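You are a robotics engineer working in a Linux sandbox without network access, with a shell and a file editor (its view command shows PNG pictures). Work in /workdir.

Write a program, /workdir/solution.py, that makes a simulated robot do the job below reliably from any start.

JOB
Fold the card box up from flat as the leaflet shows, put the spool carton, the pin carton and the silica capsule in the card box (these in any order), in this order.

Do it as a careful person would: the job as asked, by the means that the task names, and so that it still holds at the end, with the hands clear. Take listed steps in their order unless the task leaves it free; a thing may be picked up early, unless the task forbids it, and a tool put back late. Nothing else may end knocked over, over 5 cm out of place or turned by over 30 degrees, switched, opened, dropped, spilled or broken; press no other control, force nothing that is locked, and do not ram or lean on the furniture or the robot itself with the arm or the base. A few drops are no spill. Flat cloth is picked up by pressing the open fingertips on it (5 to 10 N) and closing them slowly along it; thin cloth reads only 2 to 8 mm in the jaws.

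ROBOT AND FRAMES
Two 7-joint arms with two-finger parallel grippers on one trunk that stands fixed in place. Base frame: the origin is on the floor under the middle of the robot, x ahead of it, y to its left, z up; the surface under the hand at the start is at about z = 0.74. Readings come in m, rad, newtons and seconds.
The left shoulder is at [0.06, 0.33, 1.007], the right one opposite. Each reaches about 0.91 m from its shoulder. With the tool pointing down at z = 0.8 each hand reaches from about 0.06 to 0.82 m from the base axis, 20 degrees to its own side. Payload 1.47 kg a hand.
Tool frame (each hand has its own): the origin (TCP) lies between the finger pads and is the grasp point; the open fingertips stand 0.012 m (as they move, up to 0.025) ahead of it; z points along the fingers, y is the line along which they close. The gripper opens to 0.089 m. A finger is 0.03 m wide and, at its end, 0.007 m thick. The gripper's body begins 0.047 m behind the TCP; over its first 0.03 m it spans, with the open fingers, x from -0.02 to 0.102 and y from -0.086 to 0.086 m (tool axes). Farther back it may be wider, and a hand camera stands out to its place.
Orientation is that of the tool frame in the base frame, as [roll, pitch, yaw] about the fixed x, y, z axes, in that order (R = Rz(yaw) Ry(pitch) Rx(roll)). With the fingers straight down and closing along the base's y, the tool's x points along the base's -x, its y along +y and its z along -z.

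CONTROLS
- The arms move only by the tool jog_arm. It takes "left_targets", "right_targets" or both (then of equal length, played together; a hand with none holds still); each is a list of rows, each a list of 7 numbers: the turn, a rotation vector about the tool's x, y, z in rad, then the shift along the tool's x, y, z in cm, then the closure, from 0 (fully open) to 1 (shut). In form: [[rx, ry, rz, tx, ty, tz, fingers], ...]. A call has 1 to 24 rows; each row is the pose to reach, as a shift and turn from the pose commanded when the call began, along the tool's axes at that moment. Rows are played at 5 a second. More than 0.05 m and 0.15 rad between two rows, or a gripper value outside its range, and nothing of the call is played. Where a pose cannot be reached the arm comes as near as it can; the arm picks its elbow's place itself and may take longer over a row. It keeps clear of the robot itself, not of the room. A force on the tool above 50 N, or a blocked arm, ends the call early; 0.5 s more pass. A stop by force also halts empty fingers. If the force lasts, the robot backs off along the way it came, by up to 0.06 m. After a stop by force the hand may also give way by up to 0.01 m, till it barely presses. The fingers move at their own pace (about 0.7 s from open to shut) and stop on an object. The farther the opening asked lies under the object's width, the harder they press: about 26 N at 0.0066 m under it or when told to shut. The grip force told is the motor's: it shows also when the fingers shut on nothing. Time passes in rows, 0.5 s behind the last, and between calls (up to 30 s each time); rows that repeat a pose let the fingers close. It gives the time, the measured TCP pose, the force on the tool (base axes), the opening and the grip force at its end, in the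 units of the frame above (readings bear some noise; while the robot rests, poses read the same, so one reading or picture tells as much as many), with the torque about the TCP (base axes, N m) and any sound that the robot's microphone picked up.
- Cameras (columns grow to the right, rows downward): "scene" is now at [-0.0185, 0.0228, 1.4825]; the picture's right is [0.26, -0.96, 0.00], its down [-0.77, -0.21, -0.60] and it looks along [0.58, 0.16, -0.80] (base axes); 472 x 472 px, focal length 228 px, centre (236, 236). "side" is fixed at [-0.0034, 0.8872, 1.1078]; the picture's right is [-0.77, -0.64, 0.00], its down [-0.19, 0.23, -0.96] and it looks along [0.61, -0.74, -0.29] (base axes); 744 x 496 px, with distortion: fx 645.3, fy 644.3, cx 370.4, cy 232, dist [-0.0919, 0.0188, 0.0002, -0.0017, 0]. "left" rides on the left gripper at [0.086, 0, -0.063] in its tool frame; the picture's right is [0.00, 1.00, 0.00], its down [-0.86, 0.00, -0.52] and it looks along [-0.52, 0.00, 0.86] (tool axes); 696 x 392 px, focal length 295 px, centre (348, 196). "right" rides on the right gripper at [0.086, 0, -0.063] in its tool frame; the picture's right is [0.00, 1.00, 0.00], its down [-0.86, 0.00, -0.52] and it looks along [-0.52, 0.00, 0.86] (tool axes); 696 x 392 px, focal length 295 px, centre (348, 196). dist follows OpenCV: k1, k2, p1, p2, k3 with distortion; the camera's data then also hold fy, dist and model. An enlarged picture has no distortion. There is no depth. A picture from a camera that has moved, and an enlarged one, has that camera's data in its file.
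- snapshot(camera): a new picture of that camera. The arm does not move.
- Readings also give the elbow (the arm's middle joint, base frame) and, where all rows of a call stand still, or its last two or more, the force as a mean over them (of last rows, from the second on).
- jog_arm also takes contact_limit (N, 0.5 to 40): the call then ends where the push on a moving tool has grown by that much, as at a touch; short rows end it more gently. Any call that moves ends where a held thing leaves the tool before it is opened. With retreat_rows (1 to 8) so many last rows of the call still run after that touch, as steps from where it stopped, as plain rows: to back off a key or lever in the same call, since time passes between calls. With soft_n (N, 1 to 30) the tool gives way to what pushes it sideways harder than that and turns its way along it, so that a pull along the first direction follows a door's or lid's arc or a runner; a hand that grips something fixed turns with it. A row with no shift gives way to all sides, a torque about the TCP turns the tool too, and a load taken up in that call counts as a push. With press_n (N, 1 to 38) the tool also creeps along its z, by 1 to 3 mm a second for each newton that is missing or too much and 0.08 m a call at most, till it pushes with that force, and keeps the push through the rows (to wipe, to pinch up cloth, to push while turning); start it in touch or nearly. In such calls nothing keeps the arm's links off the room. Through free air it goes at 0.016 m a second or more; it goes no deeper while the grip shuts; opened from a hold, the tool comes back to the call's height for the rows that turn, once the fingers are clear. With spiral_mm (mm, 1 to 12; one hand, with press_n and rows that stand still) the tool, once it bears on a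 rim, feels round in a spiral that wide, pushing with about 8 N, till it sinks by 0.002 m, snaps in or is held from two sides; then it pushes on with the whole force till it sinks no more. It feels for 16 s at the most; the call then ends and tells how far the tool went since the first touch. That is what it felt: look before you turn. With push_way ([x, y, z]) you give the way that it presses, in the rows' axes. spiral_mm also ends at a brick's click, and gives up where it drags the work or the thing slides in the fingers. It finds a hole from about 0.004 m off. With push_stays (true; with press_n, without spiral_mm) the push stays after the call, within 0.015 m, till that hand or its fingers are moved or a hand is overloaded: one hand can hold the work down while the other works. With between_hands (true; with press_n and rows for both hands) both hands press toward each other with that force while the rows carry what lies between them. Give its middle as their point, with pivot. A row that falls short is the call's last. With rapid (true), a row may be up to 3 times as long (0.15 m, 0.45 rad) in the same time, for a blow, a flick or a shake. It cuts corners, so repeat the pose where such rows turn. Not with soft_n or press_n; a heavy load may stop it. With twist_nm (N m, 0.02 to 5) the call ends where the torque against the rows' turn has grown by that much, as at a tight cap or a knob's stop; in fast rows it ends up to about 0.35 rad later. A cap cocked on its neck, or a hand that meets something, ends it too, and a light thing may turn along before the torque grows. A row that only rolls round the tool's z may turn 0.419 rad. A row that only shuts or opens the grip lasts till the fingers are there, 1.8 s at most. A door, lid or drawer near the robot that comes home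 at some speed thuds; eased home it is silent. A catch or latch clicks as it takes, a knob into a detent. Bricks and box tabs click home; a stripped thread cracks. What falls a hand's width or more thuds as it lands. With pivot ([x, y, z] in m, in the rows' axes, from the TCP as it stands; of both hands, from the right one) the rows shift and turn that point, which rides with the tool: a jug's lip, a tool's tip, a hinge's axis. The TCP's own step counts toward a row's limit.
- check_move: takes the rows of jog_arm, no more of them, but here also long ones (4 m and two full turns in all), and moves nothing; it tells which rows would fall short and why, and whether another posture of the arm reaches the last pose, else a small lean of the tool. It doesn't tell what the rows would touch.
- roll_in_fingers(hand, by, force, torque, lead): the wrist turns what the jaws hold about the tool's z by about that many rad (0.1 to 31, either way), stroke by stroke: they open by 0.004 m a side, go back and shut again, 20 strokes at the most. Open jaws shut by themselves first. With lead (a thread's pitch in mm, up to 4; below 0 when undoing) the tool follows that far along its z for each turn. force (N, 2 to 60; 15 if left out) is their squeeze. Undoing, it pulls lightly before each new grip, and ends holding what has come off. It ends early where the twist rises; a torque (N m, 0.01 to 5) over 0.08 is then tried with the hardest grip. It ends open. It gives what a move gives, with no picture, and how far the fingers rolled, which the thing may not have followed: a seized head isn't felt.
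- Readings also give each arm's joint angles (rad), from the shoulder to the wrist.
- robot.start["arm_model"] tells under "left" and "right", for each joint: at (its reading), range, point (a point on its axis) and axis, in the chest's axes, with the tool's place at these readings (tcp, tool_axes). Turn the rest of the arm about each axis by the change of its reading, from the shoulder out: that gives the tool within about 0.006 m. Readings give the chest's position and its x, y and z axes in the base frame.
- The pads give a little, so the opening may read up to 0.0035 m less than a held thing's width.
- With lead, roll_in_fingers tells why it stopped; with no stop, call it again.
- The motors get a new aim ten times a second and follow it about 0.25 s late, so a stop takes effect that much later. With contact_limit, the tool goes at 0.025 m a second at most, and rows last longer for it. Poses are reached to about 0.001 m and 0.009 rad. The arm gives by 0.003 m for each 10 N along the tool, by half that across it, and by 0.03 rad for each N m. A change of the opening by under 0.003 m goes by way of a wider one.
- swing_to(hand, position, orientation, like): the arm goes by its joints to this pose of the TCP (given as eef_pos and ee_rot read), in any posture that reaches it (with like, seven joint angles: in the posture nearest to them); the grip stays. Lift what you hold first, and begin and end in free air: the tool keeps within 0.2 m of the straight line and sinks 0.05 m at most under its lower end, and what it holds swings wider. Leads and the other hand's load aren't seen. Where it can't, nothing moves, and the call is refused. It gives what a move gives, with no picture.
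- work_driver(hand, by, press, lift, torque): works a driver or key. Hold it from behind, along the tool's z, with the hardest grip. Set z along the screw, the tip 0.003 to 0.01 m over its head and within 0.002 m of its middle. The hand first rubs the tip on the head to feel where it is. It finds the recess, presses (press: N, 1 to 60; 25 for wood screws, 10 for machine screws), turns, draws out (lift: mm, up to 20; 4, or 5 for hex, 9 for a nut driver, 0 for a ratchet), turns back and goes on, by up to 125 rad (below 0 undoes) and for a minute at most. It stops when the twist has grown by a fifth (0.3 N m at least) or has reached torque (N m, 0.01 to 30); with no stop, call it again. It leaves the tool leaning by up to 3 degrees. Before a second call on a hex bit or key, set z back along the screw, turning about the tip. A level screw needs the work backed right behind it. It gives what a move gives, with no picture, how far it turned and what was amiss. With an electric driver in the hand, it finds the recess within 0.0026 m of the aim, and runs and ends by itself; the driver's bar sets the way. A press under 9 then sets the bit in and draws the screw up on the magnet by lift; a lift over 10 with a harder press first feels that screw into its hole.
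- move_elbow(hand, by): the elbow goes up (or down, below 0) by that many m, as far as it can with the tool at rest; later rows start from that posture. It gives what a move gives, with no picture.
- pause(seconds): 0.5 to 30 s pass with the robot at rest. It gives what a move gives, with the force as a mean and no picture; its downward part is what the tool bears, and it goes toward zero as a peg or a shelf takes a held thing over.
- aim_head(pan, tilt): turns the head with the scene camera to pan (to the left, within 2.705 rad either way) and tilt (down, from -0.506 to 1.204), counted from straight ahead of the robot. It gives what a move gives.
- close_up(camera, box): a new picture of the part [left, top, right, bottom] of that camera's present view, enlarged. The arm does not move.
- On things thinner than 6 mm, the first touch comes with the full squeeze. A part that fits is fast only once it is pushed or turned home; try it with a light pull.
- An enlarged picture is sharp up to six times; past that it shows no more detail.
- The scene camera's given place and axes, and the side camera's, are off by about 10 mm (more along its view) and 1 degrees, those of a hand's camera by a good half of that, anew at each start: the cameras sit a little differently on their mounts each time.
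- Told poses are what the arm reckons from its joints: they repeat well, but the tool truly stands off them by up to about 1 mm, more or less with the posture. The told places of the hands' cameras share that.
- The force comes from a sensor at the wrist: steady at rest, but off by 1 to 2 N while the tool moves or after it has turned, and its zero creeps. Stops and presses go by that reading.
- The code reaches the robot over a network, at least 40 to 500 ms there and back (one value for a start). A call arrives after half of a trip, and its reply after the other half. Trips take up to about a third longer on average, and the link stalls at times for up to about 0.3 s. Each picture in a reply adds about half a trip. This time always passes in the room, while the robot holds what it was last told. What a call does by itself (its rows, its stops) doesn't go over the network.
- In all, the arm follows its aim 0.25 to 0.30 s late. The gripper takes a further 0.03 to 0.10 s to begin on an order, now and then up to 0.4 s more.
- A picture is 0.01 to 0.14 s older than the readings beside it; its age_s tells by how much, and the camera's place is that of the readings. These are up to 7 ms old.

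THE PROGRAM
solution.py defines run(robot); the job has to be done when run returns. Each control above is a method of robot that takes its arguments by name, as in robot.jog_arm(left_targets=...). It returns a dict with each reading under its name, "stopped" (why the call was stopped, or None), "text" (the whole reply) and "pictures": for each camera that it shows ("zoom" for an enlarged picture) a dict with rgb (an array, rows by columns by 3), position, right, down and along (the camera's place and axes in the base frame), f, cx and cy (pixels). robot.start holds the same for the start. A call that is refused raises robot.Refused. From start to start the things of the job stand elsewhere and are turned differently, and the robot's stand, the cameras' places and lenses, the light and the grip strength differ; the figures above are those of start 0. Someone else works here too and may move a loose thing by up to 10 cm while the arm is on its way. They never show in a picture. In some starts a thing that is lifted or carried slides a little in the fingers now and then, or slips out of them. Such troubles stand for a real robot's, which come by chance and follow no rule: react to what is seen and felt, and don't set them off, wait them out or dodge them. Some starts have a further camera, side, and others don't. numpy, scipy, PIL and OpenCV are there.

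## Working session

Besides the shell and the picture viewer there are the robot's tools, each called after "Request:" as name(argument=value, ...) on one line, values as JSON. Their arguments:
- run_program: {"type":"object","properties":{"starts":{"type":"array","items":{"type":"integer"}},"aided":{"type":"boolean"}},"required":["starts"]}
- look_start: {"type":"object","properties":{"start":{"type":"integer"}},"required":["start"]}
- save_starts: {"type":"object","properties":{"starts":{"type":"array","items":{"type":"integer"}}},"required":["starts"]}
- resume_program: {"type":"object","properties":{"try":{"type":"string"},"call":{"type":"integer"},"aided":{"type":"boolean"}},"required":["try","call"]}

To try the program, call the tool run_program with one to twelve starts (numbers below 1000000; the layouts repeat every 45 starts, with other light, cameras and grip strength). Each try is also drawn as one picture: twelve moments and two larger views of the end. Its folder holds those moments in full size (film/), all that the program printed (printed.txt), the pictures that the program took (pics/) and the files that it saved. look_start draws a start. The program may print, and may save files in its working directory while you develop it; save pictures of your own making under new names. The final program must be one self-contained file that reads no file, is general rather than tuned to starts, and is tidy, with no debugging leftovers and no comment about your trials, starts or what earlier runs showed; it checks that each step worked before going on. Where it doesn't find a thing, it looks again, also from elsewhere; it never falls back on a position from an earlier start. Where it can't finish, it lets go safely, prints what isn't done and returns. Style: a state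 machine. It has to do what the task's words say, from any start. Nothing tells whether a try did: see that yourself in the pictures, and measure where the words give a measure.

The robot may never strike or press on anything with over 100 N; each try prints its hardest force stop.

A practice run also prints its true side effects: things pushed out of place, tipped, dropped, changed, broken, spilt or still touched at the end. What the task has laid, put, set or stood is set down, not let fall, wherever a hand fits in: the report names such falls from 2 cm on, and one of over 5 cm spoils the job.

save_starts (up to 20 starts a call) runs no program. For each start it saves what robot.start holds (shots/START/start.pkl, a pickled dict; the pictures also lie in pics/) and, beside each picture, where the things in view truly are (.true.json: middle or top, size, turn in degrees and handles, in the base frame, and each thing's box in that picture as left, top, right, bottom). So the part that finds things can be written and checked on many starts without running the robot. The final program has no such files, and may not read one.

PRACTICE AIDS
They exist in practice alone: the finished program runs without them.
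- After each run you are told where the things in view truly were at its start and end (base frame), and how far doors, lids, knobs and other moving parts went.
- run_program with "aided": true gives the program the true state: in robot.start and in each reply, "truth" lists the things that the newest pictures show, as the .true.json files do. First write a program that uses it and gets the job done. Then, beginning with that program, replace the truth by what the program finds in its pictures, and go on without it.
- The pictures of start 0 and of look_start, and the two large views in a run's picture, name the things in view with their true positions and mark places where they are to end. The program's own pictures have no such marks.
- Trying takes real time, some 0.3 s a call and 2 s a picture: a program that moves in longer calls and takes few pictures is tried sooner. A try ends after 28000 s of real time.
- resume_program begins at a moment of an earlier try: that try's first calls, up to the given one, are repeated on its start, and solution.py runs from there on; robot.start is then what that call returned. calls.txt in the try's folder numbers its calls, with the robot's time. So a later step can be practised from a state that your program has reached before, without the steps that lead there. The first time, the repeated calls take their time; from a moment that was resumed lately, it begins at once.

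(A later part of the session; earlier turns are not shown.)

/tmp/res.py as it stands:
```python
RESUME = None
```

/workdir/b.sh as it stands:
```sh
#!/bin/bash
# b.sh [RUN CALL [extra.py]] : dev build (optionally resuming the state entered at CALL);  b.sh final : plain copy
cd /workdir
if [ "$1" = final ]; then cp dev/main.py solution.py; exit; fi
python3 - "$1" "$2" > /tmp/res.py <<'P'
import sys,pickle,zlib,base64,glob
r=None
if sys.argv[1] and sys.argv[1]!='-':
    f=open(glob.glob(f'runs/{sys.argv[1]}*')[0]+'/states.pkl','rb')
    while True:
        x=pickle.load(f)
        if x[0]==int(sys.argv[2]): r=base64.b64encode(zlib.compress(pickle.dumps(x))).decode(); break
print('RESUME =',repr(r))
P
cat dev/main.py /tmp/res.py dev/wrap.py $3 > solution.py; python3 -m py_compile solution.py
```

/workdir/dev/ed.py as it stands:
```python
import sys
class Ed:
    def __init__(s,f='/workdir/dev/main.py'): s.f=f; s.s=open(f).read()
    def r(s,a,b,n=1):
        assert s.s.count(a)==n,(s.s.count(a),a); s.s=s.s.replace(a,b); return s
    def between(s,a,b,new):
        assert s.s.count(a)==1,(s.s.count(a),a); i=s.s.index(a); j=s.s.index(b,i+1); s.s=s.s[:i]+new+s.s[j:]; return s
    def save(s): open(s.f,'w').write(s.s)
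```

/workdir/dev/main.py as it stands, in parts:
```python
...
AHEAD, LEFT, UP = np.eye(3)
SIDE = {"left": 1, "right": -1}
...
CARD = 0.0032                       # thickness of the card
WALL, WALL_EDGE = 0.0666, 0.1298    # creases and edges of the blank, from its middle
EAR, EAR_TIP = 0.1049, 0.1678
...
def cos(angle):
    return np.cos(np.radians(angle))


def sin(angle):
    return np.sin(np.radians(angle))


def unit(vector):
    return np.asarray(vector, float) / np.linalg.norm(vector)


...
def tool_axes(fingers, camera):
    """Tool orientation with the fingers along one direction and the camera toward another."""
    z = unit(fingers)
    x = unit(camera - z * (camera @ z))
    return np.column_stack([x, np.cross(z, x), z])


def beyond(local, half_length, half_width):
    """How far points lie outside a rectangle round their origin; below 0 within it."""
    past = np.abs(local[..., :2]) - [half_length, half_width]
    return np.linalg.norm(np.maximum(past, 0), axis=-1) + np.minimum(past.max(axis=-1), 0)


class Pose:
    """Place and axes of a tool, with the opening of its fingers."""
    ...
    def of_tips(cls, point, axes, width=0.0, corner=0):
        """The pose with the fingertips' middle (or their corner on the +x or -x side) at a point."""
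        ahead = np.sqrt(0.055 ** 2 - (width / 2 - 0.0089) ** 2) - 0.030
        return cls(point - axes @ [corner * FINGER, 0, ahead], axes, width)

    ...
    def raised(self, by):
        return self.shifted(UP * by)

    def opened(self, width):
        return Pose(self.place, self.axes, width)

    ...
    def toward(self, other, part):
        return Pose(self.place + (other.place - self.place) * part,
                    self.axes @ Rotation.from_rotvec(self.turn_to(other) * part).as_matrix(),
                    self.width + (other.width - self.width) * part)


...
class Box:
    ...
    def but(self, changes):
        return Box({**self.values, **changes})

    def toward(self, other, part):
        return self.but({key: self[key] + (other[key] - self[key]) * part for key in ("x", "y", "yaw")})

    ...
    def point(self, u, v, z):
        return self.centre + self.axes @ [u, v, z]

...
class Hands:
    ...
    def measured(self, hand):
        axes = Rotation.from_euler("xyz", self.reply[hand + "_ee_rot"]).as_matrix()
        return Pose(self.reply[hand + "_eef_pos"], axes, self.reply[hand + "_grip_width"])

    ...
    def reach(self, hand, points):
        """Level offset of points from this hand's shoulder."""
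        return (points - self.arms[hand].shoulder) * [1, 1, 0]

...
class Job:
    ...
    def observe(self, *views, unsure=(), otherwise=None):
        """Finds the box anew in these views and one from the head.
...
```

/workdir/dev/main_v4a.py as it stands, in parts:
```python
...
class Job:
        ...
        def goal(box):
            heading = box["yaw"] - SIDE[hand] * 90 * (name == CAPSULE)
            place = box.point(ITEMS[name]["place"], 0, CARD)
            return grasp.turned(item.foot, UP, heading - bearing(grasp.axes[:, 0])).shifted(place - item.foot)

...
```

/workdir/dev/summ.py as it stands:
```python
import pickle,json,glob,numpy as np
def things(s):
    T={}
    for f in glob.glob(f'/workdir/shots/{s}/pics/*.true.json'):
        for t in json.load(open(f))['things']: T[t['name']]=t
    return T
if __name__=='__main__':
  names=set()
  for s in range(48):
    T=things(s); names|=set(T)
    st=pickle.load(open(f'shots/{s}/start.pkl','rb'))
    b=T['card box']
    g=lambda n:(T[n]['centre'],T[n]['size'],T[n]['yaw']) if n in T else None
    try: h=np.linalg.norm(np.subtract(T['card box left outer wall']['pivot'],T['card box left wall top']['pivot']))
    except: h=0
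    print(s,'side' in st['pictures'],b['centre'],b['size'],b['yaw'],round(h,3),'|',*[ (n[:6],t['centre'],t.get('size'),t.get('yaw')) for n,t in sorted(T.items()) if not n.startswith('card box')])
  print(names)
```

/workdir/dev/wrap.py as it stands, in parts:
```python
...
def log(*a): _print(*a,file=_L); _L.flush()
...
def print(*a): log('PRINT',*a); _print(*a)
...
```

```bash
cd /workdir && cat > dev/slides.py <<'E'
import glob,re,sys,numpy as np
for d in sorted(sum((glob.glob(f'runs/{p}*') for p in sys.argv[1:]),[])):
    try: L=open(d+'/log.txt').read().splitlines(); M={int(l.split()[0]):l for l in open(d+'/moves.txt')}
    except: continue
    st=[(int(m[1]),m[2]) for l in L if (m:=re.match(r'\[(\d+)\].*STATE (\w+)',l))]
    ob=[(int(m[1]),np.array([float(x) for x in m[2].split(',')])) for l in L if (m:=re.match(r'\s+\[(\d+)\] obs .*?s \(([^)]*)\)',l))]
    print(d[5:])
    def hand(i,h):
        m=re.search(h+r' \[([^]]*)\] F\[([^]]*)\]',M[i]); return np.array(m[1].split(),float),np.array(m[2].split(),float)
    for (a,n),(b,_) in zip(st,st[1:]):
        if n!='slide': continue
        ps=[i for i in range(a+1,b+1) if i in M and 'press_n' in M[i]]
        if not ps: continue
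        b0=[o for i,o in ob if i<ps[0]][-1]; b1=[o for i,o in ob if i>ps[-1]][0]; out=[]
        for h,s in(('l',1),('r',-1)):
            P=lambda b:b[:2]+s*0.14*np.array([-np.sin(np.radians(b[2])),np.cos(np.radians(b[2]))])
            try: p0,_=hand(ps[0]-1,h); p1,f=hand(ps[-1],h); _,f0=hand(ps[-1]+1,h)
            except Exception: continue
            w=(p1-p0)[:2]; n=np.linalg.norm(w)
            out.append(f'{h} way({w[0]*1e3:4.0f},{w[1]*1e3:4.0f}) follow {(P(b1)-P(b0))@w/n**2:5.2f} N {f[2]-f0[2]:4.1f} z0 {f0[2]:4.1f}')
        print('   ',' | '.join(out))
E
python3 dev/slides.py 040 041
```

```text
040_start5899
    l way(-198, -21) follow  0.87 N 16.3 z0 -0.3 | r way(-144, -27) follow  0.89 N  4.0 z0  0.0
    l way( -26,  -5) follow  0.73 N  3.9 z0  0.6 | r way( -13,  -5) follow  0.89 N  5.9 z0 -0.3
040_start6306
    l way(-140, 112) follow  0.79 N  5.8 z0  0.2 | r way(-168, 110) follow  0.73 N  2.4 z0  2.4
    l way( -37,  27) follow  0.85 N  5.9 z0  0.0 | r way( -62,  27) follow  0.70 N  1.1 z0  2.4
    l way(  -1,   2) follow  0.87 N  5.1 z0 -0.1 | r way( -18,   3) follow  0.37 N  4.2 z0  2.7
040_start6758
    l way(-134,  43) follow  0.85 N  4.0 z0 -0.2 | r way(-197,  37) follow  0.80 N 15.1 z0 -0.4
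    l way( -18,  11) follow  0.91 N  6.6 z0 -0.1 | r way( -40,  10) follow  0.71 N  4.0 z0  0.6
040_start7209
    l way(-153,-130) follow  0.80 N  3.9 z0  0.0 | r way(-133,-129) follow  0.90 N 15.5 z0  0.5
    l way( -56, -25) follow  0.76 N  4.4 z0  0.3 | r way( -26, -26) follow  0.86 N  5.9 z0  0.4
040_start7662
    l way(-121,  35) follow  0.88 N 14.3 z0  0.2 | r way(-146,  36) follow  0.80 N 12.7 z0  0.7
    l way(  -5,   3) follow  0.95 N  5.7 z0  0.1 | r way( -21,   2) follow  0.62 N  5.8 z0  0.1
040_start8118
    l way( -91, -57) follow  0.88 N  6.1 z0 -0.6 | r way(-149, -62) follow  0.88 N 16.1 z0 -0.1
    l way(  -6,  -0) follow  1.01 N  5.8 z0 -0.5 | r way( -10,  -1) follow  0.79 N  5.5 z0 -0.5
040_start8570
    l way(  27, -79) follow  0.88 N  8.3 z0 -0.4 | r way(-147,-130) follow  0.85 N 14.3 z0  0.2
    l way(   4,  -1) follow  0.94 N  8.9 z0 -0.4 | r way( -23,  -3) follow  0.43 N  4.7 z0  0.5
040_start9023
    l way(-144, 139) follow  0.89 N 14.5 z0 -0.3 | r way( -67, 126) follow  0.91 N  6.1 z0  0.5
    l way( -29,  19) follow  0.85 N  6.4 z0  0.0 | r way( -11,  18) follow  0.92 N  6.9 z0  0.7
040_start9474
    l way( -22,  49) follow  0.84 N  3.4 z0  1.8 | r way(-113,  37) follow  0.77 N  5.1 z0  0.1
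    l way(   1,   4) follow  1.02 N  5.6 z0  1.6 | r way( -19,   5) follow  0.68 N  4.7 z0 -0.2
041_start10421
    l way(-158, -15) follow  0.70 N  5.0 z0  0.1 | r way( -98, -22) follow  0.88 N  5.8 z0 -0.3
    l way( -40,  -2) follow  0.48 N  5.1 z0  0.5 | r way(  -4,  -3) follow  1.04 N  6.1 z0 -0.3
    l way( -20,  -1) follow  0.21 N  4.2 z0  0.4 | r way(   0,   0) follow   nan N  8.3 z0 -0.4
    l way( -15,   0) follow  0.26 N  4.9 z0 -0.1 | r way(  -0,   0) follow  0.09 N  8.0 z0  0.0
041_start10917
    l way(-135,  29) follow  0.50 N  3.1 z0  0.7 | r way( -28,  12) follow  0.98 N  8.8 z0 -1.1
    l way( -63,   5) follow  0.20 N  4.3 z0  0.2 | r way(   0,  -0) follow -0.36 N 10.1 z0 -1.3
    l way( -51,   3) follow  0.15 N  3.2 z0 -0.1 | r way(   1,   0) follow  2.04 N 10.1 z0 -1.6
    l way( -41,   3) follow  0.19 N  5.7 z0 -0.4 | r way(  -0,   0) follow  2.32 N  9.4 z0 -1.1
    l way( -33,   1) follow  0.16 N  5.4 z0 -0.2 | r way(   1,   0) follow -1.22 N  9.6 z0 -0.9
    l way( -27,   0) follow  0.12 N  5.0 z0 -0.1 | r way(  -0,  -0) follow  1.97 N  8.1 z0 -1.1
    l way( -24,   0) follow  0.10 N  4.3 z0  0.0 | r way(  -0,  -0) follow -0.49 N  8.0 z0 -0.7
    l way( -22,   1) follow  0.38 N  4.3 z0 -0.1 | r way(   1,   0) follow  0.58 N  8.4 z0 -0.9
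041_start11415
    l way(-201,  -9) follow  0.89 N 17.1 z0 -0.4 | r way(-113, -29) follow  0.94 N  6.6 z0 -0.2
    l way( -66,  -9) follow  0.77 N  7.0 z0 -0.9 | r way( -29, -11) follow  0.96 N  6.9 z0  0.0
041_start11913
    l way( -45, -61) follow  0.81 N  6.2 z0 -0.3 | r way( -61, -62) follow  0.78 N  3.3 z0  0.7
    l way(  -6,  -8) follow  0.81 N  2.9 z0  0.6 | r way( -11,  -8) follow  0.83 N  6.5 z0  0.3
041_start12410
    l way(-200,  -2) follow  0.54 N  2.4 z0  1.0 | r way( -58, -35) follow  0.90 N  6.5 z0  0.3
    l way( -94,   7) follow  0.25 N  2.4 z0  1.2 | r way(  -2,  -5) follow  0.96 N  7.1 z0  0.9
    l way( -68,   5) follow  0.16 N  3.0 z0  1.2 | r way(  -2,  -1) follow  0.98 N  8.0 z0  0.0
    l way( -57,   4) follow  0.15 N  2.9 z0  1.0 | r way(   1,   1) follow  0.60 N  7.6 z0  0.0
    l way( -48,   3) follow  0.16 N  2.7 z0  0.9 | r way(  -0,  -1) follow  2.51 N  7.6 z0  0.1
    l way( -39,   2) follow  0.17 N  2.6 z0  1.1 | r way(   0,   1) follow -0.46 N  8.4 z0  0.5
    l way( -30,   0) follow  0.10 N  3.3 z0  1.1 | r way(   0,   0) follow -5.13 N  8.7 z0  0.4
    l way( -28,   0) follow  0.09 N  3.6 z0  0.9 | r way(   0,   0) follow  0.36 N  6.3 z0  0.7
    l way( -26,   1) follow  0.25 N  3.6 z0  0.8 | r way(   1,   0) follow  0.80 N  6.9 z0  0.0
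041_start12907
    l way(-183,  36) follow  0.78 N 16.9 z0  0.0 | r way(  25, -39) follow  0.66 N  7.2 z0  0.1
    l way( -32,  -6) follow  0.65 N  5.7 z0  0.0 | r way(  15,  -9) follow  0.88 N  6.4 z0  0.0
041_start13405
    l way(-114,  56) follow  0.93 N 13.2 z0  0.1 | r way(-193,  46) follow  0.82 N 14.0 z0  0.1
    l way(   1,   3) follow  0.92 N  7.8 z0 -0.1 | r way( -26,   3) follow  0.53 N  5.5 z0 -0.3
041_start13903
    l way( -53, 168) follow  0.86 N  3.5 z0  0.7 | r way(-132, 150) follow  0.84 N  9.6 z0 -0.5
    l way( -25,  85) follow  0.85 N  5.3 z0  0.8 | r way( -72,  81) follow  0.84 N  6.8 z0 -0.4
041_start9925
    l way(-197,  45) follow  0.89 N 15.2 z0 -0.2 | r way(-158,  43) follow  0.85 N  4.2 z0  0.0
    l way( -29,   4) follow  0.90 N  5.1 z0 -0.1 | r way( -31,   3) follow  0.89 N  5.9 z0  0.1/workdir/dev/slides.py:20: RuntimeWarning: invalid value encountered in scalar divide
  out.append(f'{h} way({w[0]*1e3:4.0f},{w[1]*1e3:4.0f}) follow {(P(b1)-P(b0))@w/n**2:5.2f} N {f[2]-f0[2]:4.1f} z0 {f0[2]:4.1f}')
```

```bash
cd /workdir && cat > dev/x_slide.py <<'E'

def EXPERIMENT(j):
    hands=j.hands
    def go(goal,lever,press,sway,dirn,lean0=-12):
        box=j.observe()
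        parts=np.linspace(0,1,5)
        off=lambda p:(box.u if dirn=='u' else box.v)*sway*(1-abs(2*p-1))
        def stroke(hand):
            points=np.array([box.toward(goal,p).point(SIDE[hand]*lever,0,CARD)+off(p) for p in parts])
            offsets=hands.reach(hand,points); lean=22 if np.linalg.norm(offsets,axis=1).max()>0.58 else lean0
            out=unit(offsets.mean(axis=0)); axes=tool_axes(out*sin(lean)-UP*cos(lean),AHEAD)
            return [Pose.of_tips(p,axes,corner=-np.sign(lean)) for p in points]
        S={h:stroke(h) for h in SIDE}
        hands.go({h:[p[0].raised(0.025)]*3 for h,p in S.items()})
        hands.go({h:p[:1] for h,p in S.items()},step=0.008)
        hands.go({h:p[:1]*3+p for h,p in S.items()},step=0.007,press_n=press)
        F=[round(hands.reply[h+'_wrist_force'][2],1) for h in SIDE]
        j.box=box.toward(goal,0.6)
        hands.go({h:[hands.aim[h].raised(0.03)] for h in SIDE}); hands.aim={h:hands.measured(h).opened(0) for h in SIDE}
        n=j.observe()
        log('SL',lever,press,sway,dirn,lean0,'want',np.round([(goal['x']-box['x'])*1e3,(goal['y']-box['y'])*1e3,goal['yaw']-box['yaw']],1),'left',np.round([(goal['x']-n['x'])*1e3,(goal['y']-n['y'])*1e3,goal['yaw']-n['yaw']],1),'turn ratio %.2f'%((n['yaw']-box['yaw'])/(goal['yaw']-box['yaw'])),F)
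    away=j.spot.but({'x':j.spot['x']+0.03,'yaw':-12})
    for P in [(0.14,12,0,'u'),(0.21,7,0,'u'),(0.21,12,0,'u'),(0.14,7,0.03,'u'),(0.14,7,0.03,'v'),(0.14,10,0.05,'v'),(0.21,10,0.03,'u'),(0.21,10,0.04,'v'),(0.14,7,0,'u',12),(0.21,10,0,'u',12),(0.21,10,0.02,'u',12)]:
        go(j.spot,*P); go(away,*P)
E
./b.sh 041_start12410 57 dev/x_slide.py
```

```text
(no output)
```

Request:
resume_program(try="041_start12410", call=57, aided=true)

```text
start 12410: the program ran to its end; ended at 282 s after 133 calls; force stops 0; side effects: none; picture: runs/042_start12410/film.png
truly, at the start (base frame, m): card box middle [0.543, 0.066, 0.741], turned -119.0 degrees; spool carton middle [0.49, 0.382, 0.756], turned -178.0 degrees; card box inside top [0.547, 0.064, 0.743], turned -119.0 degrees; pin carton middle [0.588, -0.189, 0.756], turned -48.0 degrees; silica capsule middle [0.405, -0.203, 0.757], turned 53.0 degrees; card box front wall middle [0.457, 0.114, 0.741], turned to 0.0 degrees (shut 90.0, open 0.0); card box left front ear middle [0.524, 0.231, 0.741], turned to 0.0 degrees (shut 90.0, open 0.0); card box right inner wall middle [0.442, -0.117, 0.741], turned to 0.0 degrees (shut 90.0, open 0.0); card box right wall top middle [0.459, -0.087, 0.741], turned to 0.0 degrees (shut 90.0, open 0.0); card box right outer wall middle [0.476, -0.056, 0.741], turned to 0.0 degrees (shut 90.0, open 0.0); card box right back ear middle [0.563, -0.098, 0.741], turned to 0.0 degrees (shut 90.0, open 0.0); card box left outer wall middle [0.611, 0.189, 0.741], turned to 0.0 degrees (shut 90.0, open 0.0); card box right front ear middle [0.393, -0.005, 0.741], turned to 0.0 degrees (shut 90.0, open 0.0); card box left wall top middle [0.628, 0.219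, 0.741], turned to 0.0 degrees (shut 90.0, open 0.0); card box left inner wall middle [0.645, 0.249, 0.741], turned to 0.0 degrees (shut 90.0, open 0.0); card box back wall middle [0.629, 0.019, 0.741], turned to 0.0 degrees (shut 90.0, open 0.0)
truly, at the end (base frame, m): card box middle [0.446, 0.053, 0.742], turned -99.0 degrees; spool carton middle [0.49, 0.382, 0.756], turned -178.0 degrees; card box inside top [0.45, 0.052, 0.743], turned -99.0 degrees; pin carton middle [0.588, -0.189, 0.756], turned -48.0 degrees; silica capsule middle [0.511, -0.275, 0.757], turned 38.0 degrees; card box right inner wall middle [0.413, -0.154, 0.741], turned to 0.1 degrees (shut 90.0, open 0.0); card box left inner wall middle [0.479, 0.259, 0.741], turned to 0.1 degrees (shut 90.0, open 0.0); card box right wall top middle [0.418, -0.12, 0.742], turned to -0.1 degrees (shut 90.0, open 0.0); card box left wall top middle [0.473, 0.225, 0.742], turned to -0.1 degrees (shut 90.0, open 0.0); card box right outer wall middle [0.424, -0.086, 0.742], turned to 0.0 degrees (shut 90.0, open 0.0); card box left outer wall middle [0.468, 0.191, 0.742], turned to 0.0 degrees (shut 90.0, open 0.0); card box left back ear middle [0.562, 0.171, 0.742], turned to 0.0 degrees (shut 90.0, open 0.0); card box right back ear middle [0.52, -0.096, 0.742], turned to 0.0 degrees (shut 90.0, open 0.0); card box right front ear middle [0.329, -0.065, 0.742], turned to 0.0 degrees (shut 90.0, open 0.0); card box left front ear middle [0.371, 0.201, 0.742], turned to 0.1 degrees (shut 90.0, open 0.0); card box back wall middle [0.543, 0.037, 0.742], turned to 0.0 degrees (shut 90.0, open 0.0)
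truly, parts that move: card box front wall turns from 90 (shut) to 0 (open) degrees: 0 at the start, 0 to 0.1 on the way, 0.1 at the end; card box left front ear turns from 90 (shut) to 0 (open) degrees: 0 at the start, 0 to 0.1 on the way, 0.1 at the end; card box right inner wall turns from 90 (shut) to 0 (open) degrees: 0 at the start, 0 to 0.3 on the way, 0.1 at the end; card box right wall top turns from 90 (shut) to 0 (open) degrees: 0 at the start, -0.2 to 0.5 on the way, -0.1 at the end; card box right outer wall turns from 90 (shut) to 0 (open) degrees: 0 at the start, 0 to 0 on the way, 0 at the end; card box right back ear turns from 90 (shut) to 0 (open) degrees: 0 at the start, 0 to 0 on the way, 0 at the end; card box left outer wall turns from 90 (shut) to 0 (open) degrees: 0 at the start, 0 to 0 on the way, 0 at the end; card box right front ear turns from 90 (shut) to 0 (open) degrees: 0 at the start, 0 to 0 on the way, 0 at the end
```

```bash
cd /workdir && d=$(ls -d runs/042* | tail -1); grep -E "^SL|Error|Traceback|stopped" $d/log.txt | cut -c1-160
```

```text
SL 0.14 12 0 u -12 want [-43.6  -0.1  17.1] left [-26.9   0.4  10.8] turn ratio 0.37 [7.9, 12.4]
SL 0.14 12 0 u -12 want [ 3.1  0.3 -1.2] left [ 1.6  0.1 -0.7] turn ratio 0.46 [13.6, 13.5]
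SL 0.21 7 0 u -12 want [-28.4   0.1  11.3] left [-21.3   0.4   6.2] turn ratio 0.45 [4.2, 6.1]
SL 0.21 7 0 u -12 want [ 8.8  0.5 -5.8] left [ 3.5 -0.7 -2. ] turn ratio 0.66 [7.6, 6.7]
SL 0.21 12 0 u -12 want [-26.4  -0.7  10. ] left [-15.1  -0.5   4.5] turn ratio 0.55 [9.0, 12.7]
SL 0.21 12 0 u -12 want [15.1 -0.4 -7.5] left [ 6.7 -1.2 -3. ] turn ratio 0.60 [16.2, 13.3]
SL 0.14 7 0.03 u -12 want [-23.2  -1.2   9. ] left [-6.4 -1.6  2.7] turn ratio 0.70 [6.0, 5.3]
SL 0.14 7 0.03 u -12 want [23.6 -1.5 -9.3] left [ 4.3 -1.  -2. ] turn ratio 0.79 [8.6, 4.7]
SL 0.14 7 0.03 v -12 want [-25.6  -1.   10. ] left [-6.8 -0.5  5.2] turn ratio 0.48 [4.1, 4.8]
SL 0.14 7 0.03 v -12 want [23.3 -0.4 -6.8] left [ 1.4 -0.9 -3.3] turn ratio 0.51 [4.2, 6.0]
SL 0.14 10 0.05 v -12 want [-28.6  -1.    8.7] left [-6.8  0.1  3.8] turn ratio 0.57 [7.2, 8.9]
SL 0.14 10 0.05 v -12 want [23.3  0.  -8.2] left [-0.4 -1.2 -3.5] turn ratio 0.57 [8.3, 6.6]
SL 0.21 10 0.03 u -12 want [-30.4  -1.2   8.5] left [-9.9 -2.1  2.3] turn ratio 0.72 [8.1, 9.6]
SL 0.21 10 0.03 u -12 want [20.3 -2.1 -9.7] left [ 3.3 -3.  -2. ] turn ratio 0.80 [11.8, 9.2]
SL 0.21 10 0.04 v -12 want [-26.5  -3.2  10. ] left [-8.  -1.1  4.2] turn ratio 0.58 [8.8, 8.5]
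SL 0.21 10 0.04 v -12 want [22.2 -1.  -7.8] left [-0.2 -0.8 -3.3] turn ratio 0.57 [8.8, 7.4]
SL 0.14 7 0 u 12 want [-30.2  -0.9   8.7] left [-13.   -0.5   4.8] turn ratio 0.45 [11.9, 7.3]
SL 0.14 7 0 u 12 want [17.1 -0.5 -7.2] left [ 8.6 -1.9 -4.1] turn ratio 0.43 [3.3, 7.3]
SL 0.21 10 0 u 12 want [-21.4  -1.8   7.9] left [-11.4  -1.4   3.3] turn ratio 0.58 [15.4, 7.5]
SL 0.21 10 0 u 12 want [18.5 -1.4 -8.7] left [ 8.6 -3.2 -4.1] turn ratio 0.53 [6.7, 12.0]
SL 0.21 10 0.02 u 12 want [-21.5  -3.2   7.9] left [-8.2 -2.8  2. ] turn ratio 0.75 [13.5, 10.9]
SL 0.21 10 0.02 u 12 want [ 21.8  -2.8 -10. ] left [ 3.9 -4.  -2.9] turn ratio 0.71 [6.9, 11.3]
```

```bash
cd /workdir && python3 - <<'E'
import sys; sys.path.insert(0,'dev')
from ed import Ed
Ed().r('''        """Draws the flat blank toward the spot with a fingertip of each hand."""
''','''        """Draws the flat blank toward the spot with a fingertip of each hand.

        It turns readily only while it slides under both of them, so they also sway along its length.
        """
''').r('''        way = [box.toward(self.spot, part) for part in np.linspace(0, min(1.05 + 0.004 / length, 0.2 / length), 5)]
''','''        sways = [0, 0.015, 0, -0.015] * (1 + int(abs(box["yaw"]) / 12)) + [0]
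        parts = np.linspace(0, min(1.05 + 0.004 / length, 0.2 / length), len(sways))
        way = [box.toward(self.spot, part) for part in parts]
''').r('''moved.point(SIDE[hand] * 0.14, 0, CARD) for moved in way])''','''moved.point(SIDE[hand] * 0.14 + sway, 0, CARD) for moved, sway in zip(way, sways)])''').r('step=0.007, press_n=7','step=0.007, press_n=8').r('"slide": 10','"slide": 18').r('''distances += [beyond(local, 0.245, 0.07), beyond(local, EAR_TIP, WALL_EDGE)]''','''distances += [beyond(local, 0.252, 0.07), beyond(local, 0.177, WALL_EDGE)]''').save()
E
./b.sh; python3 dev/summ.py 2>/dev/null | cut -c1-70 | head -0; python3 - <<'E'
import sys; sys.path.insert(0,'/workdir/dev')
from summ import things
for s in range(45):
    T=things(s); b=T['card box']
    print(s,b['centre'][:2],round((b['yaw']%180)-90),end=' ; ')
E
```

```text
0 [0.618, 0.18] 32 ; 1 [0.535, -0.034] 1 ; 2 [0.636, 0.04] -7 ; 3 [0.5, -0.112] -22 ; 4 [0.588, 0.005] -11 ; 5 [0.578, -0.068] 1 ; 6 [0.577, -0.036] 6 ; 7 [0.546, 0.221] -36 ; 8 [0.582, 0.0] 13 ; 9 [0.624, 0.185] -4 ; 10 [0.595, 0.014] -2 ; 11 [0.545, 0.048] -3 ; 12 [0.643, 0.003] 5 ; 13 [0.622, -0.042] -23 ; 14 [0.619, 0.15] 43 ; 15 [0.603, 0.107] -41 ; 16 [0.601, -0.107] -10 ; 17 [0.528, 0.085] 28 ; 18 [0.631, 0.081] 11 ; 19 [0.647, 0.04] -18 ; 20 [0.575, 0.151] 35 ; 21 [0.568, -0.058] 26 ; 22 [0.469, 0.007] -4 ; 23 [0.63, -0.074] -17 ; 24 [0.53, -0.002] 17 ; 25 [0.599, -0.006] -8 ; 26 [0.539, 0.056] -12 ; 27 [0.546, -0.023] -20 ; 28 [0.58, 0.054] -49 ; 29 [0.478, -0.008] 25 ; 30 [0.608, 0.06] -22 ; 31 [0.438, -0.131] 45 ; 32 [0.471, -0.13] -52 ; 33 [0.418, 0.106] 3 ; 34 [0.594, -0.18] 5 ; 35 [0.543, 0.066] -29 ; 36 [0.579, -0.052] -6 ; 37 [0.543, 0.105] -43 ; 38 [0.392, 0.086] -5 ; 39 [0.579, 0.063] 34 ; 40 [0.663, 0.017] 15 ; 41 [0.549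, 0.009] 15 ; 42 [0.635, 0.093] 0 ; 43 [0.592, -0.118] 22 ; 44 [0.577, 0.089] -7 ; 
```

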